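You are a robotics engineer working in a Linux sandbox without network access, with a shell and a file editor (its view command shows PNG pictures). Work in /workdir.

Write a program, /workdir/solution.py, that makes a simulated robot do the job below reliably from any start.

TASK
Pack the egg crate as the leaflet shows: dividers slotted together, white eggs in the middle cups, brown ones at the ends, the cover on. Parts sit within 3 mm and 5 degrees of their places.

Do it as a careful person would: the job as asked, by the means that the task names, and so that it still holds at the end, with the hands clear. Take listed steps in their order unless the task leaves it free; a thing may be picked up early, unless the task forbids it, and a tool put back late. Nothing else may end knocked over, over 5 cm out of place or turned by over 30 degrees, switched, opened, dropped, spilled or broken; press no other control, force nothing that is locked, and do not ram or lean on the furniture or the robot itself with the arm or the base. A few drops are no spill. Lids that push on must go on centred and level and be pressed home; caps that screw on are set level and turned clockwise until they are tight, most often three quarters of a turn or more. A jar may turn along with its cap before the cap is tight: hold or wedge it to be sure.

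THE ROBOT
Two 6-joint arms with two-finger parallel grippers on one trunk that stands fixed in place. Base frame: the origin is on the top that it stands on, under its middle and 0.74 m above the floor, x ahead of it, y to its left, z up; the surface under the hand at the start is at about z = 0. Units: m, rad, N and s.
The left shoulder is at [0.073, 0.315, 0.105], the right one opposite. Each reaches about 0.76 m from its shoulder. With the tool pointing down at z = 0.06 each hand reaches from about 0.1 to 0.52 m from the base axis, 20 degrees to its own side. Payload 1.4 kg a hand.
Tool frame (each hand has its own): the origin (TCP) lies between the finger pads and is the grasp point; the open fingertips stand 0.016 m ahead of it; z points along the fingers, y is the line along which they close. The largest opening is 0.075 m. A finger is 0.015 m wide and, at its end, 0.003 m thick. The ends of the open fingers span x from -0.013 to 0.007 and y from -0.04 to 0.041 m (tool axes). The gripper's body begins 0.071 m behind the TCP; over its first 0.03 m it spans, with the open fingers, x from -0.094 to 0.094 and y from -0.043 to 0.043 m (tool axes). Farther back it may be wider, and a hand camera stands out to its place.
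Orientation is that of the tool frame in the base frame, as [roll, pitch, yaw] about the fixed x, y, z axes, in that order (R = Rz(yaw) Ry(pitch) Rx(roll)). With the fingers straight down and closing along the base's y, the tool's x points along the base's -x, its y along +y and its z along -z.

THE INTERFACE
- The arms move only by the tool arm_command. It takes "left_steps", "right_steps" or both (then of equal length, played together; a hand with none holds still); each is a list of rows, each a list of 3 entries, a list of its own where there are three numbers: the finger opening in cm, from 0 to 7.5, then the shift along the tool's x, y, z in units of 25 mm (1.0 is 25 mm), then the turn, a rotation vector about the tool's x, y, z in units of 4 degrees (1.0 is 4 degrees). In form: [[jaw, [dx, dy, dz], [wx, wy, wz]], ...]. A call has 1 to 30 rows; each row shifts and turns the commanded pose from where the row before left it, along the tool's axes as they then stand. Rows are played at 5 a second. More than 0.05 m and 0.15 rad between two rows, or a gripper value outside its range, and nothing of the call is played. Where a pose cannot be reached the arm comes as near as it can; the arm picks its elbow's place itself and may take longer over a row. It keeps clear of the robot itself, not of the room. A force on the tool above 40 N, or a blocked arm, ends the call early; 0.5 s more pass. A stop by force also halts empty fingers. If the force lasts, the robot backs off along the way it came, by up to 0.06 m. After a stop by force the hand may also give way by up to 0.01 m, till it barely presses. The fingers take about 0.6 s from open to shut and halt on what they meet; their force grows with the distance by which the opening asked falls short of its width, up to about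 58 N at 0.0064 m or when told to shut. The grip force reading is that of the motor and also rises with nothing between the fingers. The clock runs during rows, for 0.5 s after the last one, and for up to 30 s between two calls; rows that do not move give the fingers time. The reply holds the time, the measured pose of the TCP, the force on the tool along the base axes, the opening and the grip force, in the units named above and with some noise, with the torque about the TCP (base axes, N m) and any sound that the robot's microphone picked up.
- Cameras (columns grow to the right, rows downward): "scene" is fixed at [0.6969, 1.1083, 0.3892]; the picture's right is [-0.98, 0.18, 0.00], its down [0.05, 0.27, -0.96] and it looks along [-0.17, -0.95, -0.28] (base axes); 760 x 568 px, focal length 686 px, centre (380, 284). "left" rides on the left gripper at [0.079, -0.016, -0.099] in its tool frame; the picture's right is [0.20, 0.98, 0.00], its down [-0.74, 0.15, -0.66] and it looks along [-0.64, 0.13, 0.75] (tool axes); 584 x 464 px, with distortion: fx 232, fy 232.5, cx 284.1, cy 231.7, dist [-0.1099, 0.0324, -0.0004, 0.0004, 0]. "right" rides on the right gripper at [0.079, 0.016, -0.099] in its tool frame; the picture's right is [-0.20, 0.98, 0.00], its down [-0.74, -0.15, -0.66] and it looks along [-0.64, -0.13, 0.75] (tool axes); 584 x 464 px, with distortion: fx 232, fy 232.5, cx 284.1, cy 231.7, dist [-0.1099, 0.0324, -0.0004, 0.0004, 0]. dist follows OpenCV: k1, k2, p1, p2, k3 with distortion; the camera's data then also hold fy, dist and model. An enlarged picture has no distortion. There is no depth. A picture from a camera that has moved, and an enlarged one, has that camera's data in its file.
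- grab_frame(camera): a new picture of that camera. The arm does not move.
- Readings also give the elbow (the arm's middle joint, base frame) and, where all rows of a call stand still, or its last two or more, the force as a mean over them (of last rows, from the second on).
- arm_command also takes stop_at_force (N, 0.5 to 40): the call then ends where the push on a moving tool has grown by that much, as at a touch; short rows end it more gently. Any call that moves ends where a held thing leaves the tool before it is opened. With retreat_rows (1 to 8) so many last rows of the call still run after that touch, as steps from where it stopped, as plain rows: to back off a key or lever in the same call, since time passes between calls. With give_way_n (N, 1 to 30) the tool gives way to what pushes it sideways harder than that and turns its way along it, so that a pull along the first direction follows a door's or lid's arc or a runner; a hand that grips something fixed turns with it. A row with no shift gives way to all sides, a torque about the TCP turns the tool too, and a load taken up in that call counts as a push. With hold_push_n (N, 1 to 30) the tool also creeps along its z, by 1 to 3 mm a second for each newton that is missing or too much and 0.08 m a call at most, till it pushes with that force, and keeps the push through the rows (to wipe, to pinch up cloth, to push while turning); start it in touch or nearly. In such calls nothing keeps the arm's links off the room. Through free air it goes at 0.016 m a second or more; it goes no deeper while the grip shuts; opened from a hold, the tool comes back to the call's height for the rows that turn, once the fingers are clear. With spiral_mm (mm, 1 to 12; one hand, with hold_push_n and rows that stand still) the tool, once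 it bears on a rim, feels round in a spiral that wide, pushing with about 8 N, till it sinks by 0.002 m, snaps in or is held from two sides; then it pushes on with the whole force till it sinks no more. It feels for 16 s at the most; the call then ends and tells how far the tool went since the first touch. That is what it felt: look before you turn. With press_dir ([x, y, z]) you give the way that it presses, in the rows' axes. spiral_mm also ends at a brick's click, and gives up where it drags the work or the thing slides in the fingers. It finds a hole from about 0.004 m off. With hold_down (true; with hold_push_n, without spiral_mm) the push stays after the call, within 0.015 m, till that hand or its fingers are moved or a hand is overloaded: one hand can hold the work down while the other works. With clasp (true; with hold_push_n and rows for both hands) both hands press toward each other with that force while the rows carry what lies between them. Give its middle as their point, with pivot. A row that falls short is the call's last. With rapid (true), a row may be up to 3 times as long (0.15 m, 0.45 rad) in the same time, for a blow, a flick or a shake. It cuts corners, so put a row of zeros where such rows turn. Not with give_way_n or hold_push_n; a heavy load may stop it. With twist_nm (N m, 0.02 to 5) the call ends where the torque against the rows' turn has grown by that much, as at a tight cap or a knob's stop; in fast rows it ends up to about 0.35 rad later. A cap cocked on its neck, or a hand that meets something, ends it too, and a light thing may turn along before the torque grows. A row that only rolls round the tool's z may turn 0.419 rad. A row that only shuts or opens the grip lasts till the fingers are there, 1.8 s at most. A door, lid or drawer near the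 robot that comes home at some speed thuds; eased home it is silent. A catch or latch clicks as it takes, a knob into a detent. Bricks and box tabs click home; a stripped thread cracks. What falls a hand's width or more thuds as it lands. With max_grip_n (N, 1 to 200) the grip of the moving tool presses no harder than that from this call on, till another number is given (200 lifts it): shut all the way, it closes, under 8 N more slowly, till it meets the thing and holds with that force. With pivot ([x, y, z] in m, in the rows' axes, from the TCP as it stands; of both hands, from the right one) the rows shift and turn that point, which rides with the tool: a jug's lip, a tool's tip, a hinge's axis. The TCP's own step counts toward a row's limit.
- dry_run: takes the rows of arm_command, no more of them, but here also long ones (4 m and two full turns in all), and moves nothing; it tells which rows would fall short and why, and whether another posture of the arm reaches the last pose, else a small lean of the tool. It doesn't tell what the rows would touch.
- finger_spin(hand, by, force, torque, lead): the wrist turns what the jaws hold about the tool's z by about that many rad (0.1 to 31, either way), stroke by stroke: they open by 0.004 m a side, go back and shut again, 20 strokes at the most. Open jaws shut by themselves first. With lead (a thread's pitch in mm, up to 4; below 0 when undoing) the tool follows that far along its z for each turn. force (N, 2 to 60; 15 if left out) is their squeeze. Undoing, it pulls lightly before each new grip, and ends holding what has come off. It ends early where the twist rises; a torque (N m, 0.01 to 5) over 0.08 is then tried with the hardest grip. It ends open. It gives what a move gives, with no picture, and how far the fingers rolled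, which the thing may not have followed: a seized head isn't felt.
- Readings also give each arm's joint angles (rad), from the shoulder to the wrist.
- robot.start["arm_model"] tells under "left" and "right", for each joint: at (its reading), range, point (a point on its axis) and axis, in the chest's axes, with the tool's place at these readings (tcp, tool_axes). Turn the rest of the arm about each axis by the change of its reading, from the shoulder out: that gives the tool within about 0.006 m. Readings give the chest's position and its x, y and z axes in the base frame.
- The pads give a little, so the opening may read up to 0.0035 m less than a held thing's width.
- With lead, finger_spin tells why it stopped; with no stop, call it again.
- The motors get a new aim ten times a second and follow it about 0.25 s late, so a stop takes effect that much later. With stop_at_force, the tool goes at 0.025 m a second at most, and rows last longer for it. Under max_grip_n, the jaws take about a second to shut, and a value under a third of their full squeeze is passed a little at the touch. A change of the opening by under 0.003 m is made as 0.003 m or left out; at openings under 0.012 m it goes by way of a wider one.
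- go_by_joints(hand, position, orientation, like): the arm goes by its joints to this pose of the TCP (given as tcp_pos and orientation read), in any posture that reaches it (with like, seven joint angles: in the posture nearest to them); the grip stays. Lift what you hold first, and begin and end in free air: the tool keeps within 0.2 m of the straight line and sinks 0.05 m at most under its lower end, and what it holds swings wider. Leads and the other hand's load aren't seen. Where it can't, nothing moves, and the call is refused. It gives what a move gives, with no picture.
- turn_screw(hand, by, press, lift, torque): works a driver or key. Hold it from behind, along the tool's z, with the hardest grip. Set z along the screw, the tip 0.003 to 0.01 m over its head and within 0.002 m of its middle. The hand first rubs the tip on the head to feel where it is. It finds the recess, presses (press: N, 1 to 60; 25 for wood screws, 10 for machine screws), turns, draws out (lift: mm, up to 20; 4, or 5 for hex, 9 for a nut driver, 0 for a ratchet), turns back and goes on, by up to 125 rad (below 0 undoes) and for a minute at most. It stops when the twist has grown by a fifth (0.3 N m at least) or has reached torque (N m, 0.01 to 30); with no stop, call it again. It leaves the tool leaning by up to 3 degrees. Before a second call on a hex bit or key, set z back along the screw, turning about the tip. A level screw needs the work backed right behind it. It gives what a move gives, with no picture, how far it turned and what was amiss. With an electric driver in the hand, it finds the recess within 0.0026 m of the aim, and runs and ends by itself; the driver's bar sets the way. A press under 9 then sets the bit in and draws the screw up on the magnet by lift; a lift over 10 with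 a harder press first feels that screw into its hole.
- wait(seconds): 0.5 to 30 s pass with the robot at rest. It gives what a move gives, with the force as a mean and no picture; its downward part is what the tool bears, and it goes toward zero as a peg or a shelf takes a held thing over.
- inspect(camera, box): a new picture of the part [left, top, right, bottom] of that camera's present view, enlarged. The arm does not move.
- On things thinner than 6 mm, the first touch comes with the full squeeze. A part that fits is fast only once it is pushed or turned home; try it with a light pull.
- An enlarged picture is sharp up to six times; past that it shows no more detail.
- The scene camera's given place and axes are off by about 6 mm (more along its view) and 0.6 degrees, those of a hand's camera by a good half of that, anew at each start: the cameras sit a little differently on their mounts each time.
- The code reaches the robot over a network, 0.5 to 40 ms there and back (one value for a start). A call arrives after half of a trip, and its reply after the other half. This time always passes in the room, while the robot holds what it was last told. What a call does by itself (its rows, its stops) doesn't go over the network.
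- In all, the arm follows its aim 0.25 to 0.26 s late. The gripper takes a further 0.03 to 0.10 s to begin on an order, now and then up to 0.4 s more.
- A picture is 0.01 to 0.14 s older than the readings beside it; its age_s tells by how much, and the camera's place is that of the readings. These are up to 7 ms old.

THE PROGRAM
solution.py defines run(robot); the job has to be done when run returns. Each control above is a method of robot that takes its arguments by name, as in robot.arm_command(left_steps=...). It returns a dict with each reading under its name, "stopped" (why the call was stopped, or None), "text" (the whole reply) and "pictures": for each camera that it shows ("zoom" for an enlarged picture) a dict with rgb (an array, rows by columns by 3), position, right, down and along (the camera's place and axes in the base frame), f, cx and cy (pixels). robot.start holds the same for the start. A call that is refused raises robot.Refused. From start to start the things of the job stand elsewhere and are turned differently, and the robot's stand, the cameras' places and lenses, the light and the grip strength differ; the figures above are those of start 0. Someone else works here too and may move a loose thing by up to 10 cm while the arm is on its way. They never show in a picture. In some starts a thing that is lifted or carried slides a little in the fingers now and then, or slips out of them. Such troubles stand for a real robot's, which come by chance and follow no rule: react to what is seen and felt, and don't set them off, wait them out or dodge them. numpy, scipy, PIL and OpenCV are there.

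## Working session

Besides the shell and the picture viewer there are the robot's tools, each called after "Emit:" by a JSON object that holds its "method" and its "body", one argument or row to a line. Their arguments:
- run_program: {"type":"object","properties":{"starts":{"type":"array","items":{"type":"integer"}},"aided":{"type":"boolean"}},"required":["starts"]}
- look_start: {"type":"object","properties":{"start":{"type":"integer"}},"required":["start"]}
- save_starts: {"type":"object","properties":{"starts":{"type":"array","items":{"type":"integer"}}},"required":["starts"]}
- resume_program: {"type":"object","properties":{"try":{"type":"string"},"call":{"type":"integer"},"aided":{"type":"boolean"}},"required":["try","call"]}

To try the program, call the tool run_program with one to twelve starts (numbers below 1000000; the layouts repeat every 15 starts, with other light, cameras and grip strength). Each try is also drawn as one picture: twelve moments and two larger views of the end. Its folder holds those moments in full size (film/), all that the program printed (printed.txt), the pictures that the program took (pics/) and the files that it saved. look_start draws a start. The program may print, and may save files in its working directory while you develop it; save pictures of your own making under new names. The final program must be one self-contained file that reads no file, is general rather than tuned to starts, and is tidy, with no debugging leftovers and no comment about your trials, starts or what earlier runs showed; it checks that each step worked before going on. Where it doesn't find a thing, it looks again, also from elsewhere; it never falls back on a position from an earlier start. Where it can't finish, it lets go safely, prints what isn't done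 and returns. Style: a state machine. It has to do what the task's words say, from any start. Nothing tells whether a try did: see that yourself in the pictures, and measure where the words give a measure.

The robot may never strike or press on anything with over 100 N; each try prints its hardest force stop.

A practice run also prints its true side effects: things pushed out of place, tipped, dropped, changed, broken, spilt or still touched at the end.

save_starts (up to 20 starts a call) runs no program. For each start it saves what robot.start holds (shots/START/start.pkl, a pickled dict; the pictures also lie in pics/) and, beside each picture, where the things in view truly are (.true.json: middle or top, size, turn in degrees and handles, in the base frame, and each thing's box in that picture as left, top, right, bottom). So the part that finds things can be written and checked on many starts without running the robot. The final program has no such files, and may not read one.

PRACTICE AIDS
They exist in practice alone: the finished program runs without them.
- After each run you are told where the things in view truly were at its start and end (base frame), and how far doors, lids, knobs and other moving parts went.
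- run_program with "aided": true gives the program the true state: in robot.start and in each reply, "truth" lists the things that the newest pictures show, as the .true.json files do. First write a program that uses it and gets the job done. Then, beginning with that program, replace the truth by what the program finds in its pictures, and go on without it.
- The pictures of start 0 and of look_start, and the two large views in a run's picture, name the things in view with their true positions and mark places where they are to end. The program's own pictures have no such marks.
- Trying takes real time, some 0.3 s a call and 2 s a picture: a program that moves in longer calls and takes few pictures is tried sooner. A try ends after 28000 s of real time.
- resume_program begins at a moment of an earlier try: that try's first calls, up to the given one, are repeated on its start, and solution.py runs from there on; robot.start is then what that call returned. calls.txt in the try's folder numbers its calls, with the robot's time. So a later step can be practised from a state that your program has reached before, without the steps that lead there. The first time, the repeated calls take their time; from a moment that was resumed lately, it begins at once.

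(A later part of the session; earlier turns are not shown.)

```bash
cd /workdir; cat src/01_geom.py src/02_shape.py
```

```text
import copy
import functools
import itertools
import math

import cv2
import numpy as np
from scipy.linalg import block_diag
from scipy.spatial import ConvexHull
from scipy.spatial.transform import Rotation

MM = 0.001
DEG = math.pi / 180
X, Y, Z = np.eye(3)


# ---------------------------------------------------------------- poses

def pose(R=None, p=None):
    T = np.eye(4)
    if R is not None:
        T[:3, :3] = R
    if p is not None:
        T[:3, 3] = p
    return T


def turn(vector):
    return Rotation.from_rotvec(np.asarray(vector, float)).as_matrix()


def turn_vector(R):
    return Rotation.from_matrix(R).as_rotvec()


def inv(T):
    return pose(T[:3, :3].T, -T[:3, :3].T @ T[:3, 3])


def apply(T, points):
    return np.asarray(points) @ T[:3, :3].T + T[:3, 3]


def flat(x, y, yaw, z=0.0):
    """An upright pose."""
    return pose(turn(Z * yaw), [x, y, z])


def yaw_of(T):
    return math.atan2(T[1, 0], T[0, 0])


def shifted(T, d):
    return pose(T[:3, :3], T[:3, 3] + d)


def unit(v):
    v = np.asarray(v, float)
    return v / np.maximum(np.linalg.norm(v, axis=-1, keepdims=True), 1e-12)


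def angle(a, b):
    return math.acos(float(np.clip(unit(a) @ unit(b), -1, 1)))


def swing(a, b):
    """The shortest turn that takes direction a to direction b."""
    axis = np.cross(a, b)
    return turn(unit(axis if np.linalg.norm(axis) > 1e-9 else np.cross(a, [0.6, 0.8, 0.1])) * angle(a, b))


def gap(A, B):
    """Shift and turn, along the base axes, that take pose A to pose B."""
    return np.r_[B[:3, 3] - A[:3, 3], turn_vector(B[:3, :3] @ A[:3, :3].T)]


def nudged(T, d):
    return pose(turn(d[3:]) @ T[:3, :3], T[:3, 3] + d[:3])


def between(A, B, share):
    return nudged(A, gap(A, B) * share)


def down(yaw, tilt=0.0, lean=0.0):
    """Tool axes: fingers down, the camera behind the heading `yaw`; `tilt` swings the fingers toward
    the heading and `lean` to its left."""
    return turn(Z * yaw) @ turn(-Y * tilt) @ turn(X * lean) @ np.diag([-1.0, 1.0, -1.0])


# ---------------------------------------------------------------- solid models

TABLE, WOOD, FLOOR, GREY, TEAK, HANDLE, BROWN, WHITE, PAPER, HAND = range(10)
# Colour of each surface: log lightness, log red/green, log green/blue.
COLOURS = np.array([[4.65, -0.18, -0.16], [5.00, 0.20, 0.45], [4.50, 0.30, 0.75], [5.05, 0.05, 0.10],
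                    [4.35, 0.42, 0.60], [4.50, 0.62, 0.50], [4.75, 0.38, 0.48], [5.25, 0.04, 0.08],
                    [5.20, 0.05, 0.08], [3.90, 0.03, 0.00]])


class Shape:
    """A rigid thing made of convex pieces and rings, with sample points along its edges."""

    def __init__(self):
        self.pieces, self.rings, self.corners = [], [], np.zeros((0, 3))
        self.points, self.tangents = np.zeros((0, 3)), np.zeros((0, 3))

    def _add_edge(self, points, tangents):
        self.points = np.vstack([self.points, points])
        self.tangents = np.vstack([self.tangents, np.broadcast_to(tangents, points.shape)])

    def hull(self, corners, surface, spacing=5 * MM):
        corners = np.asarray(corners, float)
        planes = []
        for plane in ConvexHull(corners).equations:
            if not any(np.allclose(plane, other, atol=1e-6) for other in planes):
                planes.append(plane)
        planes = np.array(planes)
        self.pieces.append((planes, surface))
        self.corners = np.vstack([self.corners, corners])
        on = np.abs(corners @ planes[:, :3].T + planes[:, 3]) < 1e-7
        for i, j in itertools.combinations(range(len(corners)), 2):
            length = np.linalg.norm(corners[j] - corners[i])
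            if spacing and (on[i] & on[j]).sum() >= 2 and length > 2.5 * MM:
                count = max(2, round(length / spacing))
                share = (np.arange(count)[:, None] + 0.5) / count
                self._add_edge(corners[i] + share * (corners[j] - corners[i]), (corners[j] - corners[i]) / length)
        return self

    def box(self, xs, ys, zs, surface, spacing=5 * MM):
        return self.hull(list(itertools.product(xs, ys, zs)), surface, spacing)

    def ring(self, x, y, inner, outer, bottom, top):
        self.rings.append((x, y, inner, outer, bottom, top))
        self.corners = np.vstack([self.corners, [x, y, top]])
        a = np.linspace(0, 2 * math.pi, 24, endpoint=False)
        for radius in (inner, outer):
            self._add_edge(np.c_[x + radius * np.cos(a), y + radius * np.sin(a), np.full(24, top)],
                           np.c_[-np.sin(a), np.cos(a), 0 * a])
        return self

    def edges(self, eye):
        return self.points, self.tangents

    def distance(self, points):
        """A lower bound of each point's distance."""
        gaps = [(points @ planes[:, :3].T + planes[:, 3]).max(1) for planes, _ in self.pieces]
        gaps += [np.maximum(np.linalg.norm(points[:, :2] - (x, y), axis=1) - outer, points[:, 2] - top)
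                 for x, y, _, outer, _, top in self.rings]
        return np.min(gaps, axis=0)

    def cast(self, eye, rays):
        """Distance, normal and surface of the first hit of each ray."""
        dist, normal, surface = np.full(len(rays), np.inf), np.zeros_like(rays), np.zeros(len(rays), int)

        def take(hit, t, n, kind):
            hit = hit & (t > 0) & (t < dist)
            dist[hit], normal[hit], surface[hit] = t[hit], np.broadcast_to(n, rays.shape)[hit], kind

        for planes, kind in self.pieces:
            rate = rays @ planes[:, :3].T
            rate[np.abs(rate) < 1e-12] = 1e-12
            t = -(planes[:, :3] @ eye + planes[:, 3]) / rate
            entry = np.where(rate < 0, t, -np.inf)
            first = entry.max(1)
            take(first < np.where(rate > 0, t, np.inf).min(1), first, planes[entry.argmax(1), :3], kind)
        for x, y, inner, outer, bottom, top in self.rings:
            o, d = eye[:2] - (x, y), rays[:, :2]
            t = (top - eye[2]) / np.minimum(rays[:, 2], -1e-9)
            radius = np.linalg.norm(o + t[:, None] * d, axis=1)
            take((radius > inner) & (radius < outer), t, Z, GREY)
            a, b = (d * d).sum(1) + 1e-12, d @ o
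            for r, sign in ((outer, 1), (inner, -1)):
                root = b * b - a * (o @ o - r * r)
                t = (-b - sign * np.sqrt(np.maximum(root, 0))) / a
                z = eye[2] + t * rays[:, 2]
                take((root > 0) & (z > bottom) & (z < top), t, np.c_[sign * (o + t[:, None] * d) / r, 0 * t], GREY)
        return dist, normal, surface


class EggShape:
    """An egg about its middle, with its long axis along z."""

    def __init__(self, surface, radius=21.55 * MM, half=28.45 * MM, taper=0.135):
        self.surface, self.taper, self.axes = surface, taper, np.array([radius, radius, half])
        t = np.linspace(0, math.pi, 181)
        self.r = radius * np.sin(t) * (1 + taper * np.cos(t))
        self.z = half * np.cos(t)
        self.slope = np.arctan2(-np.gradient(self.z), np.gradient(self.r))
        self.points = self.support(unit(np.random.default_rng(0).normal(size=(200, 3))))
        self.corners = np.array(list(itertools.product((-1.02, 1.02), repeat=3))) * self.axes

    def support(self, normals):
        """The points of the shell that have these normals."""
        slope = np.arccos(np.clip(normals[:, 2], -1, 1))
        r, z = np.interp(slope, self.slope, self.r), np.interp(slope, self.slope, self.z)
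        return np.c_[unit(normals[:, :2]) * r[:, None], z]

    def edges(self, eye):
        toward = unit(eye)
        a = np.linspace(0, 2 * math.pi, 64, endpoint=False)[:, None]
        first = unit(np.cross(toward, [0.6, 0.8, 0.01]))
        out = np.cos(a) * first + np.sin(a) * np.cross(toward, first)
        normals = out
        for _ in range(3):
            sine = (self.support(normals) * normals).sum(1, keepdims=True) / np.linalg.norm(eye)
            normals = out * np.sqrt(np.maximum(1 - sine ** 2, 0)) + toward * sine
        points = self.support(normals)
        return points, unit(np.cross(normals, points - eye))

    def distance(self, points):
        radius = np.linalg.norm(points[:, :2], axis=1)
        slope = self.slope[::6]
        reach = self.r[::6] * np.sin(slope) + self.z[::6] * np.cos(slope)
        return (radius[:, None] * np.sin(slope) + points[:, 2:] * np.cos(slope) - reach).max(1)

    def cast(self, eye, rays):
        """Meets each ray with the ellipsoid that is as wide as the egg at that height."""
        t = -rays @ eye
        for _ in range(3):
            swell = 1 + self.taper * np.clip((eye[2] + t * rays[:, 2]) / self.axes[2], -1, 1)
            axes = self.axes * np.c_[swell, swell, np.ones(len(rays))] - 0.2 * MM
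            o, d = eye / axes, rays / axes
            a, b = (d * d).sum(1), (d * o).sum(1)
            root = b * b - a * ((o * o).sum(1) - 1)
            t = (-b - np.sqrt(np.maximum(root, 0))) / a
        normal = unit((o + t[:, None] * d) / axes)
        return np.where((root > 0) & (t > 0), t, np.inf), normal, np.full(len(rays), self.surface)


class Group:
    """Several bodies taken as one shape."""

    def __init__(self, bodies):
        self.bodies = bodies
        self.corners = np.vstack([apply(body.T, body.shape.corners) for body in bodies])

    def edges(self, eye):
        parts = [(body.T, *body.shape.edges(apply(inv(body.T), eye))) for body in self.bodies]
        return (np.vstack([apply(T, points) for T, points, _ in parts]),
                np.vstack([tangents @ T[:3, :3].T for T, _, tangents in parts]))

    def cast(self, eye, rays):
        return cast_all(self.bodies, eye, rays)[:3]


class Body:
    """A shape at a pose."""

    def __init__(self, shape, T):
        self.shape, self.T = shape, T
        self.low, self.high = shape.corners.min(0), shape.corners.max(0)

    @property
    def at(self):
        return self.T[:3, 3]

    def near_rays(self, eye, rays):
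        """Indices of the rays that pass through the body's bounding box."""
        o, d = apply(inv(self.T), eye), rays @ self.T[:3, :3] + 1e-12
        a, b = (self.low - o) / d, (self.high - o) / d
        return np.flatnonzero(np.maximum(a, b).min(1) > np.maximum(np.minimum(a, b).max(1), 0))

    def cast(self, eye, rays):
        dist, normal, surface = self.shape.cast(apply(inv(self.T), eye), rays @ self.T[:3, :3])
        return dist, normal @ self.T[:3, :3].T, surface

    def distance(self, points, cap):
        """Each point's distance, counted up to `cap`."""
        local = apply(inv(self.T), points)
        near = ((local > self.low - cap) & (local < self.high + cap)).all(-1)
        result = np.full(near.shape, cap)
        if near.any():
            result[near] = np.minimum(self.shape.distance(local[near]), cap)
        return result


def cast_all(bodies, eye, rays):
    """First hits among the bodies: distance, normal, surface and the body's index (-1: the table)."""
    dist, normal = np.full(len(rays), np.inf), np.tile(Z, (len(rays), 1))
    surface, index = np.full(len(rays), TABLE), np.full(len(rays), -1)
    for k, body in enumerate(bodies):
        near = body.near_rays(eye, rays)
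        if len(near):
            d, n, s = body.cast(eye, rays[near])
            first = d < dist[near]
            hit = near[first]
            dist[hit], normal[hit], surface[hit], index[hit] = d[first], n[first], s[first], k
    return dist, normal, surface, index
```

```bash
cd /workdir; cat src/03_view.py src/04_parts.py
```

```text
# ---------------------------------------------------------------- pictures and edge fitting

CHANNEL_WEIGHT = np.array([0.6, 1.5, 1.0])
DRAWS = np.random.default_rng(0).normal(size=(1500, 6))


class View:
    """A picture with its camera."""

    def __init__(self, picture):
        self.rgb = np.asarray(picture["rgb"])
        self.height, self.width = self.rgb.shape[:2]
        axes = np.column_stack([picture["right"], picture["down"], picture["along"]])
        self.T = pose(Rotation.from_matrix(axes).as_matrix(), picture["position"])
        self.focal = np.array([picture["f"], picture.get("fy", picture["f"])])
        self.centre = np.array([picture["cx"], picture["cy"]]) - 0.5
        self.dist = np.array(picture.get("dist", np.zeros(5)), float)
        log = np.log(self.rgb.astype(np.float32) + 16)
        self.colour = np.dstack([log.mean(2), log[..., 0] - log[..., 1], log[..., 1] - log[..., 2]])
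        self.blurred = {}
        self.camera = None

    @property
    def eye(self):
        return self.T[:3, 3]

    def smooth(self, sigma):
        if sigma not in self.blurred:
            self.blurred[sigma] = cv2.GaussianBlur(self.colour, (0, 0), sigma)
        return self.blurred[sigma]

    def _distort(self, xy):
        k1, k2, p1, p2, k3 = self.dist
        x, y = xy[..., 0], xy[..., 1]
        rr = np.minimum(x * x + y * y, 4.0)
        gain = 1 + rr * (k1 + rr * (k2 + rr * k3))
        return np.stack([x * gain + 2 * p1 * x * y + p2 * (rr + 2 * x * x),
                         y * gain + 2 * p2 * x * y + p1 * (rr + 2 * y * y)], -1)

    def project(self, points):
        local = (np.asarray(points) - self.eye) @ self.T[:3, :3]
        xy = local[..., :2] / np.maximum(local[..., 2:], 1e-4)
        return (self._distort(xy) if self.dist.any() else xy) * self.focal + self.centre

    def rays(self, pixels):
        seen = (np.asarray(pixels, float) - self.centre) / self.focal
        xy = seen.copy()
        for _ in range(8 if self.dist.any() else 0):
            xy += seen - self._distort(xy)
        return unit(np.concatenate([xy, np.ones_like(xy[..., :1])], -1)) @ self.T[:3, :3].T

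    def on_level(self, pixels, z):
        rays = self.rays(pixels)
        return self.eye + rays * (z - self.eye[2]) / np.minimum(rays[..., 2:], -1e-3)

    def inside(self, pixels, margin=3):
        u, v = pixels[..., 0], pixels[..., 1]
        return (u >= margin) & (v >= margin) & (u <= self.width - 1 - margin) & (v <= self.height - 1 - margin)

    def scale(self, point):
        """Pixels per metre at this point."""
        return self.focal[0] / max(np.linalg.norm(point - self.eye), 0.02)


def sample(image, pixels):
    pixels = pixels.astype(np.float32)
    return cv2.remap(image, pixels[..., 0], pixels[..., 1], cv2.INTER_LINEAR, borderMode=cv2.BORDER_REPLICATE)


class Edges:
    """The edge points of a body that a view should show, with the colour step expected across each."""

    def __init__(self, view, body, others=(), side=1.3, least=0.12):
        points, tangents = body.shape.edges(apply(inv(body.T), view.eye))
        world = apply(body.T, points)
        pixels = view.project(world)
        along = view.project(world + 1e-4 * tangents @ body.T[:3, :3].T) - pixels
        keep = np.flatnonzero(view.inside(pixels) & (np.linalg.norm(along, axis=1) > 2e-5 * view.scale(body.at)))
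        bodies = [body, *others]
        reach = np.linalg.norm(world[keep] - view.eye, axis=1)
        dist, _, surface, _ = cast_all(bodies, view.eye, unit(world[keep] - view.eye))
        hidden = dist < reach - np.where((surface == BROWN) | (surface == WHITE), 6 * MM, 0.3 * MM)
        keep, reach = keep[~hidden], reach[~hidden]
        across = unit(along[keep]) @ np.array([[0, 1.0], [-1.0, 0]])
        if not len(keep):
            self.index = keep
            return
        side = max(side, 0.4 * MM * view.scale(body.at))
        sides = [cast_all(bodies, view.eye, view.rays(pixels[keep] + sign * side * across)) for sign in (-1, 1)]
        colours, clear = [], np.ones(len(keep), bool)
        for dist, normal, surface, index in sides:
            colour = COLOURS[surface]
            colour[:, 0] += 0.45 * (np.maximum(normal[:, 2], 0) - 1) * (surface < BROWN)
            colour[:, 0] -= 0.25 * (dist > reach + 5 * MM) * (surface != HAND)
            colours.append(colour)
            clear &= (index == 0) | (dist > reach - 1.5 * MM)
        step = (colours[1] - colours[0]) * CHANNEL_WEIGHT
        clear &= (np.linalg.norm(step, axis=1) > least) & ((sides[0][3] == 0) | (sides[1][3] == 0))
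        self.view, self.index = view, keep[clear]
        self.points, self.tangents = points[self.index], tangents[self.index]
        self.across, self.step = across[clear], step[clear]
        self.surfaces = np.c_[sides[0][2], sides[1][2]][clear]

    def __len__(self):
        return len(self.index)

    def search(self, T, reach, blur):
        """Looks across each edge for its colour step: the pixels found and how well they agree."""
        pixels = self.view.project(apply(T, self.points))
        stride = max(0.5, blur / 2)
        offsets = np.arange(-math.ceil(reach / stride) - 2, math.ceil(reach / stride) + 3) * stride
        line = pixels[:, None] + offsets[None, :, None] * self.across[:, None]
        along = self.across[:, None, ::-1] * (1, -1)
        image = self.view.smooth(blur)
        profile = sum(sample(image, line + k * blur * along) for k in (-1.5, 0, 1.5)) / 3 * CHANNEL_WEIGHT
        slope = (profile[:, 2:] - profile[:, :-2]) * (1.3 * math.hypot(blur, 0.7) / stride)
        size = np.linalg.norm(self.step, axis=1)[:, None]
        response = np.einsum("nsc,nc->ns", slope, self.step) / size
        alike = response / (np.linalg.norm(slope, axis=2) + 1e-6)
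        middle, offsets = response[:, 1:-1], offsets[2:-2]
        peak = (middle >= response[:, :-2]) & (middle > response[:, 2:]) & self.view.inside(line[:, 2:-2], 2)
        merit = peak * np.clip((middle - 0.03) / (0.4 * size), 0, 1) * np.clip((alike[:, 1:-1] - 0.3) / 0.4, 0, 1)
        strength = np.clip(middle / size, 0, 1)
        best = (merit * (1 + strength) * np.exp(-0.5 * (offsets / (0.7 * reach)) ** 2)).argmax(1)
        rows = np.arange(len(best))
        left, top, right = (response[rows, best + k] for k in range(3))
        fine = np.clip(0.5 * (left - right) / np.minimum(left - 2 * top + right, -1e-9), -0.5, 0.5)
        return pixels + (offsets[best] + fine * stride)[:, None] * self.across, merit[rows, best]

    def linearised(self, T, found):
        """Distances to the pixels found, and their derivatives by the body's shift and turn."""
        world = apply(T, self.points)
        pixels = self.view.project(world)
        by_shift = np.column_stack([((self.view.project(world + 1e-5 * axis) - pixels) * self.across).sum(1) / 1e-5
                                    for axis in (X, Y, Z)])
        return ((found - pixels) * self.across).sum(1), np.c_[by_shift, np.cross(world - T[:3, 3], by_shift)]


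class Fit:
    """A pose found in a picture. `support` is the share of the expected edge points that are there;
    `info` and `pull` are the curvature and the slope of the edges' misfit at that pose."""

    def __init__(self, T, support=0.0, count=0, info=None, pull=None):
        self.T, self.support, self.count, self.info, self.pull = T, support, count, info, pull


def spread(shift, tilt, axes=np.eye(3)):
    """Covariance of a pose known to within these shifts and turns along the axes given."""
    frame = np.kron(np.eye(2), axes)
    return frame @ np.diag(np.r_[np.broadcast_to(shift, 3), np.broadcast_to(tilt, 3)] ** 2) @ frame.T


def fit_pose(view, body, doubt, others=(), reaches=(5, 3, 2, 1.5), anchor=None):
    """Moves the body until its edges lie on those in the view; `doubt` is its covariance about `anchor`."""
    T, anchor, prior = body.T, body.T if anchor is None else anchor, np.linalg.inv(doubt)
    for reach in reaches:
        edges = Edges(view, Body(body.shape, T), others, side=max(1.3, reach / 4))
        if len(edges) < 8:
            return Fit(T)
        found, merit = edges.search(T, reach, max(0.6, reach / 5))
        for width in (0.6, 0.4, 0.3, 0.3, 0.3):
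            miss, J = edges.linearised(T, found)
            weight = merit / (1 + (miss / (width * reach)) ** 2) ** 2 / max(0.6, reach / 3) ** 2
            info, pull = J.T @ (J * weight[:, None]), J.T @ (weight * miss)
            step = np.linalg.solve(info + prior, pull + prior @ gap(T, anchor))
            T, pull = nudged(T, step), pull - info @ step
    good = (merit > 0.4) & (np.abs(miss) < 0.7 * reach)
    return Fit(T, float(good.mean()), int(good.sum()), info, pull)


def edge_scores(view, body, moves, others, blur):
    """How well the body's edges agree with the view after each of these shifts and turns."""
    edges = Edges(view, body, others, side=max(1.3, blur))
    if len(edges) < 8:
        return np.zeros(len(moves))
    pick = slice(None, None, len(edges) // 260 + 1)
    image = view.smooth(blur)
    slopes = [cv2.Sobel(image, cv2.CV_32F, dx, 1 - dx, scale=blur / 3) for dx in (1, 0)]
    arms = edges.points[pick] @ body.T[:3, :3].T
    across, step = edges.across[pick], edges.step[pick]
    pixels = view.project(arms @ turn(moves[:, 3:]).swapaxes(1, 2) + body.at + moves[:, None, :3])
    weights = (step * CHANNEL_WEIGHT / (step ** 2).sum(1, keepdims=True)).astype(np.float32)
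    response = sum((sample(slope, pixels) * weights).sum(2) * across[:, k] for k, slope in enumerate(slopes))
    return (np.clip(response / 0.5, -0.3, 1) * view.inside(pixels)).mean(1)


def pixel_doubt(view, body, doubt):
    """How many pixels the body's corners may lie off where they are expected."""
    moves = DRAWS[:24] @ np.linalg.cholesky(doubt).T
    arms = body.shape.corners[::len(body.shape.corners) // 12 + 1] @ body.T[:3, :3].T
    pixels = view.project(arms @ turn(moves[:, 3:]).swapaxes(1, 2) + body.at + moves[:, None, :3])
    return float(np.median(np.linalg.norm(pixels.std(0), axis=1)))


def search_pose(view, body, doubt, others=()):
    """Finds the body anywhere within its doubt: tries poses from coarse to fine, then fits the edges."""
    root, size = np.linalg.cholesky(doubt), pixel_doubt(view, body, doubt)
    starts, width, blur = np.zeros((1, 6)), 1.6, float(np.clip(size / 3, 1.5, 8))
    while size * width > 2.5:
        count = len(DRAWS) // len(starts) * len(starts)
        draws = np.repeat(starts, count // len(starts), 0) + DRAWS[:count] * width
        scores = edge_scores(view, body, draws @ root.T, others, round(blur, 1)) - 0.001 * (draws ** 2).sum(1)
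        width, blur, starts = width * 0.3, max(blur * 0.55, 1.2), []
        for k in np.argsort(-scores)[:150]:
            if len(starts) < 5 and all(np.linalg.norm(draws[k] - other) > 2 * width for other in starts):
                starts.append(draws[k])
        starts = np.array(starts)
    best = None
    for start in starts[:2]:
        fit = fit_pose(view, Body(body.shape, nudged(body.T, root @ start)), 2 * doubt, others, anchor=body.T)
        best = fit if best is None or fit.count > best.count else best
        if best.support > 0.85:
            break
    return best

# ---------------------------------------------------------------- the parts

def mm(*values):
    return np.array(values, float) * MM


CRATE_FEET, FLOOR_Z, WALL_Z = mm(3, 8, 24)
DIVIDER_HEIGHT = 26 * MM
HALF_LENGTH = {"long": 91.5 * MM, "short": 61.5 * MM}
CRATE_CUPS = [mm(x, y, 40) for x in (-60, 0, 60) for y in (-30, 30)]
BOARD_CUPS = [mm(x, y, 38) for x in (-78, 0, 78) for y in (-39, 39)]
# Divider frames lie in the middle of the lower edge, x along the divider.
RACK_SLOTS = [("long", flat(0, 45 * MM, 0, 6 * MM)), ("short", flat(0, 0, 0, 6 * MM)),
              ("short", flat(0, -45 * MM, 0, 6 * MM))]
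CRATE_SLOTS = [("long", flat(0, 0, 0, FLOOR_Z)), ("short", flat(-30 * MM, 0, math.pi / 2, FLOOR_Z)),
               ("short", flat(30 * MM, 0, math.pi / 2, FLOOR_Z))]


def crate_shape():
    shape = Shape().box(mm(-107, 107), mm(-77, 77), mm(0.7, 7.4), WOOD)
    shape.box(mm(-88, 88), mm(-58, 58), mm(1, 8), FLOOR, 0)
    for s in (-1, 1):
        shape.box(mm(-97, 97), s * mm(62.5, 67), mm(7, 24), WOOD)
        shape.box(s * mm(92.5, 97), mm(-67, 67), mm(7, 24), WOOD)
        for span in (mm(-92.5, -32.7), mm(-27.3, 27.3), mm(32.7, 92.5)):
            shape.box(span, s * mm(58, 62.5), mm(7, 24), WOOD)
        for span in (mm(-62.5, -2.7), mm(2.7, 62.5)):
            shape.box(s * mm(88, 92.5), span, mm(7, 24), WOOD)
    for x, y, _ in CRATE_CUPS:
        shape.ring(x, y, *mm(15.5, 21, 8, 21))
    return shape


def divider_shape(kind):
    shape, end = Shape(), HALF_LENGTH[kind] / MM - 0.15
    teeth = [(-end, -32.6), (-27.4, 27.4), (32.6, end)] if kind == "long" else [(-end, -2.6), (2.6, end)]
    outlines = [[(-end, 0), (end, 0), (end, 12.5), (-end, 12.5)]]
    outlines += [[(a, 12.5), (b, 12.5), (b, 23.4), (b - 2.6, 26), (a + 2.6, 26), (a, 23.4)] for a, b in teeth]
    for outline in outlines:
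        shape.hull([mm(x, y, z if kind == "long" else 26 - z) for x, z in outline for y in (-2, 2)], TEAK, 3 * MM)
    return shape


def rack_shape():
    shape = Shape().box(mm(-40, 40), mm(-65, 65), mm(0.5, 5.6), WOOD)
    for y, s, t in itertools.product((-45, 0, 45), (-1, 1), (-1, 1)):
        shape.box(s * mm(12.2, 23.7), mm(y + 3.4 * t, y + 10.9 * t), mm(5.6, 13.8), WOOD)
    return shape


def board_shape():
    shape = Shape().box(mm(-115, 115), mm(-71.5, 71.5), mm(0.5, 5.8), WOOD)
    for x, y, _ in BOARD_CUPS:
        shape.ring(x, y, *mm(15.5, 21, 6, 19))
    return shape


def cover_shape():
    shape = Shape()
    wall = ((0, 0), (0, 66), (6, 66), (6, 2.6), (3, 0))
    for s in (-1, 1):
        shape.hull([mm(x, s * (74.5 - d), z) for x in (-104.5, 104.5) for d, z in wall], WOOD)
        shape.hull([mm(s * (104.5 - d), y, z) for y in (-74.5, 74.5) for d, z in wall], WOOD)
        shape.box(mm(-104.4, 104.4), s * mm(52.6, 74.4), mm(66, 70.8), WOOD)
    shape.box(mm(-104.4, 104.4), mm(-12.9, 12.9), mm(66, 70.8), WOOD)
    return shape.box(mm(-39.2, 39.2), mm(-7.4, 7.4), mm(70.8, 92.2), HANDLE)


def leaflet_shape():
    side = ((-97, 0), (-97, 4), (52, 266), (58, 264), (97, 0))
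    return Shape().hull([mm(x, y, z) for x in (-210, 210) for y, z in side], PAPER, 8 * MM)


LEAFLET = leaflet_shape()
CRATE, RACK, BOARD, COVER = crate_shape(), rack_shape(), board_shape(), cover_shape()
DIVIDER = {kind: divider_shape(kind) for kind in HALF_LENGTH}
EGG = {"brown": EggShape(BROWN), "white": EggShape(WHITE)}
```

```bash
cd /workdir; cat src/05_robot.py src/06_map.py
```

```text
# ---------------------------------------------------------------- the robot's build

SIDES = {"left": 1, "right": -1}
SHOULDER = mm(60, 300, 105)
SHOULDER_OFFSET, UPPER_ARM, FOREARM, WRIST_LINK = mm(20, 264, 252.2, 74)
CRANK = 0.2402
WRIST = mm(-44, 0, -166.3)
# Joints: swing, shoulder, elbow, wrist pitch, wrist bend, roll.
JOINT_LOW = np.array([-2.5, -1.536, 0.15, -1.536, -1.536, -2.059])
JOINT_HIGH = np.array([2.5, 2.059, 2.814, 1.536, 1.536, 2.059])
WIDEST = 75 * MM
TIP = 16 * MM
# Cross-sections of a finger: z, then its span in x and in y from the pad's face.
FINGER_LEVELS = mm((16, -7.1, 5.3, 0, 2.7), (-11.1, -29.3, 6, 0.6, 7.3), (-50.7, -63.1, 6.7, 3.3, 23.6))


def shoulder(side):
    return SHOULDER * (1, side, 1)


def inverse_kinematics(T, side):
    """Joint angles for tool poses; NaN where they are out of reach."""
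    x, z = T[..., :3, 0], T[..., :3, 2]
    wrist = T[..., :3, 3] + T[..., :3, :3] @ WRIST - shoulder(side)
    heading = np.arctan2(wrist[..., 1], wrist[..., 0])
    out = np.stack([np.cos(heading), np.sin(heading), 0 * heading], -1)
    bend = np.arcsin(np.clip((z * np.cross(Z, out)).sum(-1), -1, 1))
    pitch = np.arctan2((z * out).sum(-1), z[..., 2]) % (2 * math.pi)
    r = np.hypot(wrist[..., 0], wrist[..., 1]) - SHOULDER_OFFSET - WRIST_LINK * np.sin(pitch)
    h = wrist[..., 2] - WRIST_LINK * np.cos(pitch)
    cosine = (r * r + h * h - UPPER_ARM ** 2 - FOREARM ** 2) / (2 * UPPER_ARM * FOREARM)
    elbow = np.where(np.abs(cosine) <= 1, np.arccos(np.clip(cosine, -1, 1)), np.nan)
    lift = np.arctan2(r, h) - np.arctan2(FOREARM * np.sin(elbow), UPPER_ARM + FOREARM * np.cos(elbow))
    x0 = out * np.cos(pitch)[..., None] - Z * np.sin(pitch)[..., None]
    roll = np.arctan2((np.cross(x0, x) * z).sum(-1), (x0 * x).sum(-1))
    return np.stack([heading, lift, elbow, pitch - lift - elbow - CRANK, bend, roll], -1)


def forward_kinematics(q, side):
    """Tool poses for joint angles, and the corners of the arm from the shoulder to the wrist."""
    heading, lift, elbow, pitch, bend, roll = np.moveaxis(np.asarray(q)[..., None], -2, 0)
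    pitch = pitch + lift + elbow + CRANK
    out = X * np.cos(heading) + Y * np.sin(heading)
    joints = [shoulder(side) + SHOULDER_OFFSET * out]
    links = ((UPPER_ARM, lift), (FOREARM * math.sin(CRANK), lift + elbow + CRANK - math.pi / 2),
             (FOREARM * math.cos(CRANK), lift + elbow + CRANK), (WRIST_LINK, pitch))
    for length, slope in links:
        joints.append(joints[-1] + length * (out * np.sin(slope) + Z * np.cos(slope)))
    z = (out * np.sin(pitch) + Z * np.cos(pitch)) * np.cos(bend) + np.cross(Z, out) * np.sin(bend)
    x0 = out * np.cos(pitch) - Z * np.sin(pitch)
    x = x0 * np.cos(roll) + np.cross(z, x0) * np.sin(roll)
    T = np.zeros(x.shape[:-1] + (4, 4))
    T[..., :3, :3], T[..., 3, 3] = np.stack([x, np.cross(z, x), z], -1), 1
    T[..., :3, 3] = joints[-1] - T[..., :3, :3] @ WRIST
    return T, np.stack(joints, -2)


def slack(q):
    """How far the joints are from their nearest limit; negative out of reach."""
    return np.nan_to_num(np.minimum(q - JOINT_LOW, JOINT_HIGH - q).min(-1), nan=-1.0)


@functools.lru_cache(maxsize=64)
def hand_shape(width, side):
    """The gripper at this opening; only the fingers carry edge points."""
    shape, half = Shape(), width / 2
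    for s in (-1, 1):
        for levels in zip(FINGER_LEVELS, FINGER_LEVELS[1:]):
            shape.hull([(x, s * (half + y), z) for z, x0, x1, y0, y1 in levels for x in (x0, x1) for y in (y0, y1)],
                       HAND, 2 * MM)
        shape.box(mm(-90, 14), s * np.array([0, half + 28 * MM]), mm(-72, -52), HAND, 0)
    shape.box(mm(-94, 14), mm(-48, 48), mm(-96, -72), HAND, 0)
    shape.box(mm(-78, -10), mm(-36, 36), mm(-136, -96), HAND, 0)
    shape.box(mm(-120, -10), mm(-36, 36), mm(-200, -136), HAND, 0)
    return shape.box(mm(82, 106), mm(-14, 14) - side * 16 * MM, mm(-130, -103), HAND, 0)


@functools.lru_cache(maxsize=64)
def hand_points(width, side):
    """Points over the gripper's surface, closest at the fingertips."""
    points = []
    for z in mm(16, 11, 5, -2, -11, -24, -37, -50.7):
        x0, x1, y0, y1 = (np.interp(-z, -FINGER_LEVELS[:, 0], FINGER_LEVELS[:, k]) for k in range(1, 5))
        points += [(x, s * (width / 2 + y), z) for x in np.linspace(x0, x1, 4) for y in (y0, y1) for s in (-1, 1)]
    ys = np.linspace(-1, 1, 5)
    points += itertools.product(np.linspace(-90, 14, 5) * MM, ys * (width / 2 + 28 * MM), mm(-54, -72))
    points += itertools.product(np.linspace(-94, 14, 3) * MM, ys[::2] * 48 * MM, mm(-74, -98))
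    points += itertools.product(mm(-120, -65, -8), mm(-38, 38), mm(-134, -200))
    points += itertools.product(mm(20, 50, 77, 108), mm(-14, 14) - side * 16 * MM, mm(-130, -96))
    return np.array(points)


def limb(a, b, radius):
    """An eight-sided bar from a to b."""
    ring = [(radius * math.cos(t), radius * math.sin(t)) for t in np.arange(8) * math.pi / 4]
    ends = (-0.6 * radius, np.linalg.norm(b - a) + 0.6 * radius)
    return Body(Shape().hull([(x, y, z) for x, y in ring for z in ends], HAND, 0), pose(swing(Z, b - a), a))


LIMB_RADIUS = 42 * MM
TRUNK = [limb(mm(0, 0, 0), mm(0, 0, 45), 50 * MM), limb(mm(0, 0, 70), mm(-170, 0, 540), 30 * MM)]
TRUNK += [limb(shoulder(side) * (1, 1, 0), shoulder(side), 55 * MM) for side in SIDES.values()]


# ---------------------------------------------------------------- the map

class Estimate:
    """A pose that the map keeps up to date."""

    def __init__(self, T, index):
        self.T, self.index = T, index


class Map:
    """A Kalman filter over the poses of the scene camera and the things, and the errors of the hands.

    A frame is anything with a pose `T` that follows from its list of `estimates`."""

    def __init__(self):
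        self.cov, self.estimates = np.zeros((0, 0)), []

    def add(self, T, doubt):
        self.estimates.append(Estimate(T, slice(len(self.cov), len(self.cov) + 6)))
        self.cov = block_diag(self.cov, doubt)
        return self.estimates[-1]

    def fade(self, estimate, share, doubt):
        """Keeps this share of what is known about an estimate's error and adds new doubt."""
        self.cov[estimate.index] *= share
        self.cov[:, estimate.index] *= share
        self.cov[estimate.index, estimate.index] += doubt

    def jacobian(self, frame, origin):
        """How the frame, as seen from `origin`, moves with each estimate."""
        T, base = frame.T, origin.T
        J = np.zeros((6, len(self.cov)))
        for estimate in {*frame.estimates, *origin.estimates}:
            kept = estimate.T
            for k, step in enumerate(1e-5 * np.eye(6)):
                estimate.T = nudged(kept, step)
                J[:, estimate.index.start + k] = gap(T, base @ inv(origin.T) @ frame.T) / 1e-5
            estimate.T = kept
        return J

    def doubt(self, frame, origin):
        J = self.jacobian(frame, origin)
        return J @ self.cov @ J.T + spread(0.1 * MM, 0.05 * DEG)

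    def update(self, frame, origin, miss, noise):
        """Takes in that the frame, as seen from `origin`, lies off its estimate by `miss`."""
        J = self.jacobian(frame, origin)
        gain = np.linalg.solve(J @ self.cov @ J.T + noise, J @ self.cov).T
        self.cov -= gain @ J @ self.cov
        self.cov = (self.cov + self.cov.T) / 2
        step = gain @ miss
        for estimate in self.estimates:
            estimate.T = nudged(estimate.T, step[estimate.index])


class Table:
    """The frame of the things that stand by themselves."""
    T, estimates = np.eye(4), []


def resting(shift, yaw):
    """Doubt about a thing that stands flat."""
    return spread([shift, shift, 0.3 * MM], [0.1 * DEG, 0.1 * DEG, yaw])


class Thing:
    """A part of the scene. Its estimate is its pose on its `holder`: the table, another thing or a hand."""

    def __init__(self, chart, name, shape, T, doubt, holder=Table):
        self.chart, self.name, self.shape, self.holder = chart, name, shape, holder
        self.estimate = chart.add(T, doubt)

    @property
    def T(self):
        return self.holder.T @ self.estimate.T

    @property
    def estimates(self):
        return [self.estimate, *self.holder.estimates]

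    @property
    def at(self):
        return self.T[:3, 3]

    def body(self):
        return Body(self.shape, self.T)

    def put(self, holder, T, doubt):
        """Starts afresh from pose T on that holder, with the doubt along the holder's axes."""
        self.holder, self.estimate.T = holder, T
        self.chart.fade(self.estimate, 0, doubt)

    def loosen(self, doubt):
        """Adds doubt given along the base axes."""
        frame = np.kron(np.eye(2), self.holder.T[:3, :3])
        self.chart.fade(self.estimate, 1, frame.T @ doubt @ frame)


class SceneCamera:
    """The fixed camera, which sits a little off its given place."""

    def __init__(self, robot, chart):
        self.name, self.whole = "scene", View(robot.start["pictures"]["scene"])
        self.estimates = [chart.add(self.whole.T, spread(mm(6, 6, 9), 0.6 * DEG, self.whole.T[:3, :3]))]

    @property
    def T(self):
        return self.estimates[0].T

    def took(self, view):
        view.camera, view.T = self, self.T
        return view
```

```bash
cd /workdir; cat src/07_arm.py src/08_world.py
```

```text
# ---------------------------------------------------------------- the arms

ROW_SHIFT, ROW_TURN = 25 * MM, 4 * DEG
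POSTURE_DOUBT = spread(2.5 * MM, 0.7 * DEG)
PLAY = spread(0.3 * MM, 0.1 * DEG)


class Setback(Exception):
    """A step didn't work; the job looks at how things stand and tries again."""


def key_width(width):
    return round(width / (0.5 * MM)) * 0.5 * MM


def distance_between(A, B):
    d = gap(A, B)
    return math.hypot(np.linalg.norm(d[:3]), 0.25 * np.linalg.norm(d[3:]))


def eased(count):
    """Shares of a way for so many rows, slow at both ends."""
    speed = np.minimum(np.minimum(np.arange(count) + 0.5, count - np.arange(count) - 0.5), 2.0)
    return np.cumsum(speed) / speed.sum()


class HandCamera:
    """The camera on a gripper. Its mount is found from where the fingers show."""

    def __init__(self, arm, chart, picture):
        self.arm, self.name, self.whole = arm, arm.name, View(picture)
        self.given = inv(arm.read) @ self.whole.T
        self.mount = chart.add(self.given, spread(mm(3.5, 2.5, 3.5), 0.35 * DEG))
        self.estimates = [self.mount, *arm.estimates]

    @property
    def T(self):
        return self.arm.T @ self.mount.T

    def took(self, view):
        self.arm.read = view.T @ inv(self.given)
        self.arm.drift()
        view.camera, view.T = self, self.T
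        return view


class Arm:
    """One arm: `aim` is the pose commanded, `read` the pose read and `T` the true pose as far as it is known."""

    def __init__(self, robot, chart, name):
        self.robot, self.chart, self.name, self.side = robot, chart, name, SIDES[name]
        self.take(robot.start)
        self.aim = self.home = self.last_seen = self.read
        self.jaw, self.load = WIDEST, None
        self.steady = chart.add(np.eye(4), spread(5 * MM, np.array([2, 2, 3]) * DEG))
        self.varying = chart.add(np.eye(4), POSTURE_DOUBT)
        self.estimates = [self.steady, self.varying]
        self.camera = HandCamera(self, chart, robot.start["pictures"][name])

    def take(self, reply):
        R = Rotation.from_euler("xyz", reply[f"{self.name}_orientation"]).as_matrix()
        self.read = pose(R, reply[f"{self.name}_tcp_pos"])
        self.width, self.squeeze = reply[f"{self.name}_grip_width"], reply[f"{self.name}_grasp_force"]
        self.force = np.array(reply[f"{self.name}_ft_force"])

    def true_for(self, read):
        T = read @ self.steady.T
        T[..., :3, :3] = self.varying.T[:3, :3] @ T[..., :3, :3]
        T[..., :3, 3] += self.varying.T[:3, 3]
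        return T

    def read_for(self, true):
        T = np.array(true)
        T[..., :3, :3] = self.varying.T[:3, :3].T @ T[..., :3, :3]
        T[..., :3, 3] -= self.varying.T[:3, 3]
        return T @ inv(self.steady.T)

    @property
    def T(self):
        return self.true_for(self.read)

    @property
    def at(self):
        return self.T[:3, 3]

    def joints(self, true):
        return inverse_kinematics(self.read_for(true), self.side)

    def drift(self):
        """The part of the hand's error that goes with the posture is forgotten as the arm moves on."""
        way = distance_between(self.last_seen, self.read)
        if way > 0.3 * MM:
            share = math.exp(-0.5 * (way / 0.22) ** 2)
            self.varying.T = between(np.eye(4), self.varying.T, share)
            self.chart.fade(self.varying, share, (1 - share ** 2) * POSTURE_DOUBT + PLAY)
            self.last_seen = self.read

    def body(self):
        return Body(hand_shape(key_width(self.width), self.side), self.T)

    def bodies(self):
        corners = forward_kinematics(np.nan_to_num(inverse_kinematics(self.read, self.side)), self.side)[1]
        return [self.body(), *(limb(a, b, LIMB_RADIUS) for a, b in zip(corners, corners[1:]))]

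    # ---- moving

    def play(self, aims, **options):
        """Plays one row for each pose."""
        for first in range(0, len(aims), 30):
            rows = []
            for aim in aims[first:first + 30]:
                step = inv(self.aim) @ aim
                rows.append([self.jaw * 100, (step[:3, 3] / ROW_SHIFT).tolist(),
                             (turn_vector(step[:3, :3]) / ROW_TURN).tolist()])
                self.aim = aim
            reply = self.robot.arm_command(**{f"{self.name}_steps": rows}, **options)
            self.take(reply)
            if reply["stopped"] or distance_between(self.aim, self.read) > 40 * MM:
                self.aim = self.read
                raise Setback(f"the {self.name} arm stopped: {reply['stopped'] or 'it fell short'}")

    def shift(self, d, pace=20 * MM):
        """Shifts and turns the hand along a straight line, by the base axes."""
        way = max(np.linalg.norm(d[:3]) / pace, np.linalg.norm(d[3:]) / min(4 * pace, 0.12))
        count = math.ceil(way) + (2 if way > 1 else 0)
        start = self.aim
        self.play([nudged(start, d * share) for share in eased(max(count, 1))] + [nudged(start, d)])

    def rise(self, height, pace=20 * MM):
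        self.shift(np.r_[0, 0, height, 0, 0, 0], pace)

    def move(self, goal, pace=20 * MM):
        self.shift(gap(self.read, self.read_for(goal)), pace)

    def settle(self, goal, shift=0.8 * MM, tilt=0.4 * DEG, tries=5):
        """Works against friction and sag until the hand is at the goal; tells whether it got there."""
        for attempt in range(tries + 1):
            miss = gap(self.read, self.read_for(goal))
            if np.linalg.norm(miss[:3]) < shift and np.linalg.norm(miss[3:]) < tilt:
                return True
            if attempt == tries or np.linalg.norm(gap(self.read, self.aim)[:3]) > 15 * MM:
                return False
            self.shift(miss)

    def grip(self, width, force=200):
        self.jaw = width
        self.play([self.aim], max_grip_n=force)

    # ---- keeping clear

    def clearance(self, tools, width, bodies, load=None, cap=25 * MM):
        """For each true tool pose, how far the hand, the arm and these points of a load stay from the bodies."""
        points = hand_points(key_width(width), self.side)
        points = points if load is None else np.vstack([points, load])
        points = points @ tools[:, :3, :3].swapaxes(1, 2) + tools[:, None, :3, 3]
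        corners = forward_kinematics(np.nan_to_num(self.joints(tools)), self.side)[1]
        arm = np.concatenate([corners[:, 1:], *(corners[:, 2:3] * k + corners[:, 3:4] * (1 - k) for k in (0.25, 0.5, 0.75))], 1)
        result = np.minimum(np.minimum(points[..., 2].min(1), arm[..., 2].min(1) - LIMB_RADIUS), cap)
        for body in bodies:
            result = np.minimum(result, body.distance(points, cap).min(1))
            result = np.minimum(result, body.distance(arm, cap + LIMB_RADIUS).min(1) - LIMB_RADIUS)
        return result

    def load_points(self):
        if self.load is not None:
            points = self.load.shape.points
            return apply(self.load.estimate.T, points[::len(points) // 250 + 1])

    def routes(self, start, goal):
        """Lists of postures that lead from one to the other, the short ones first."""
        def raised(q):
            T = forward_kinematics(q, self.side)[0]
            lifted = [inverse_kinematics(shifted(T, Z * h), self.side) for h in mm(25, 50, 90)]
            return lifted + [q + (0, -up, fold, pitch, 0, 0) for up, fold, pitch in
                             ((0.15, 0, 0), (0.3, 0, 0), (0.3, 0.2, 0.2), (0.55, 0.2, 0), (0.8, 0.6, 0), (1.0, 0.5, -0.3))]

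        def usable(postures):
            return [[]] + [[q] for q in postures if slack(q) > 0.02]

        routes = [[start, *a, *b, goal] for a in usable(raised(start)) for b in usable(raised(goal))]
        routes += [[start, *a, goal] for a in usable(raised((start + goal) / 2))[1:]]
        routes += [[start, *a, *b, goal] for a, b in zip(*(usable(q + DRAWS[k::8] * 0.35 - (0, 0.3, 0, 0, 0, 0))
                                                           for k, q in enumerate((start, goal))))]
        return sorted(routes, key=lambda route: np.linalg.norm(np.diff(route, axis=0) * (1, 1.3, 1, 0.5, 0.4, 0.3), axis=1).sum())

    def travel(self, goal, bodies, margin=15 * MM, pace=38 * MM):
        """Goes to a true pose along a way that keeps clear of the bodies."""
        start, end = inverse_kinematics(self.read, self.side), self.joints(goal)
        if min(slack(start) + 0.2, slack(end)) < 0:
            raise Setback(f"a pose is out of the {self.name} arm's reach")
        for route in self.routes(start, end):
            postures = np.vstack([start, *(np.linspace(a, b, math.ceil(np.abs(b - a).max() / 0.025) + 2)[1:]
                                           for a, b in zip(route, route[1:]))])
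            tools = forward_kinematics(postures, self.side)[0]
            turns = np.linalg.norm(turn_vector(tools[1:, :3, :3] @ tools[:-1, :3, :3].swapaxes(1, 2)), axis=1)
            way = np.r_[0, np.cumsum(np.maximum(np.linalg.norm(np.diff(tools[:, :3, 3], axis=0), axis=1), 0.3 * turns))]
            room = self.clearance(self.true_for(tools), max(self.width, self.jaw), bodies, self.load_points())
            need = np.minimum(room[0] + 0.2 * way, room[-1] + 0.2 * (way[-1] - way)) - 2 * MM
            if (room >= np.minimum(need, margin)).all():
                stops = eased(math.ceil(way[-1] / pace) + 2) * way[-1]
                aims = forward_kinematics(np.column_stack([np.interp(stops, way, q) for q in postures.T]), self.side)[0]
                lag = gap(self.read, self.aim)
                return self.play([nudged(aim, lag * max(0, 0.75 - k / 4)) for k, aim in enumerate(aims)] + [aims[-1]])
        raise Setback(f"the {self.name} arm finds no free way")


# ---------------------------------------------------------------- the scene

FIT_DOUBT = spread(0.15 * MM, 0.06 * DEG)


class World:
    """The robot, its cameras and the things that it knows of."""

    def __init__(self, robot):
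        self.robot, self.chart = robot, Map()
        self.scene = SceneCamera(robot, self.chart)
        self.arms = [Arm(robot, self.chart, name) for name in SIDES]
        self.things = []

    def add(self, name, shape, T, doubt, holder=Table):
        self.things.append(Thing(self.chart, name, shape, T, doubt, holder))
        return self.things[-1]

    def contents(self, thing):
        return [other for other in self.things if other.holder is thing]

    def obstacles(self, arm, *but):
        """What this arm and its load must keep clear of."""
        bodies = [thing.body() for thing in self.things if thing is not arm.load and thing not in but]
        return bodies + TRUNK + [body for other in self.arms if other is not arm for body in other.bodies()]

    def picture(self, camera, frames=(), margin=20 * MM):
        """A new view; with frames, enlarged to show just these."""
        if frames:
            whole = copy.copy(camera.whole)
            whole.T = camera.T
            pixels = whole.project(np.vstack([apply(frame.T, frame.body().shape.corners) for frame in frames]))
            size = np.array([whole.width, whole.height])
            low, high = np.clip(pixels.min(0), 0, size), np.clip(pixels.max(0), 0, size)
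            half = size / 2 * np.clip(((high - low + 2 * margin * whole.scale(frames[0].at)) / size).max(), 1 / 6, 1)
            middle = np.clip((low + high) / 2, half, size - half)
            box = [int(value) for value in (*(middle - half), *(middle + half))]
            picture = self.robot.inspect(camera=camera.name, box=box)["pictures"]["zoom"]
        else:
            picture = self.robot.grab_frame(camera=camera.name)["pictures"][camera.name]
        return camera.took(View(picture))

    def occluders(self, view, *but):
        bodies = [thing.body() for thing in self.things if thing not in but] + TRUNK
        for arm in self.arms:
            if arm.camera is not view.camera:
                bodies += arm.bodies()
            elif arm not in but:
                bodies.append(arm.body())
        return bodies

    def search(self, view, frame, extra=0.0):
        """Finds a thing or a hand in a view, within its doubt and this much more."""
        view.T = view.camera.T
        doubt = self.chart.doubt(frame, view.camera) + extra
        body, contents = frame.body(), [] if frame in self.arms else self.contents(frame)
        others = self.occluders(view, frame, *contents)
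        if not contents:
            return search_pose(view, body, doubt, others)
        parts = [Body(part.shape, part.estimate.T) for part in contents]
        T = search_pose(view, Body(Group([Body(body.shape, np.eye(4)), *parts]), body.T), doubt, others).T
        others += [Body(part.shape, T @ part.T) for part in parts]
        return fit_pose(view, Body(body.shape, T), 2 * doubt, others, reaches=(2, 1.5), anchor=body.T)

    def accept(self, view, frame, fit):
        """Enters a fit into the map."""
        noise = np.linalg.inv(fit.info + np.linalg.inv(spread(0.1, 1.0)))
        miss = gap(frame.T, fit.T) + noise @ fit.pull
        self.chart.update(frame, view.camera, miss, 9 * noise + FIT_DOUBT)
        view.T = view.camera.T

    def observe(self, view, frame, least=0.55, extra=0.0):
        """Measures a thing or a hand in a view; tells whether it is there."""
        fit = self.search(view, frame, extra)
        if fit.support < least or fit.count < 15:
            return False
        if np.any(extra):
            frame.loosen(extra)
        self.accept(view, frame, fit)
        return True
```

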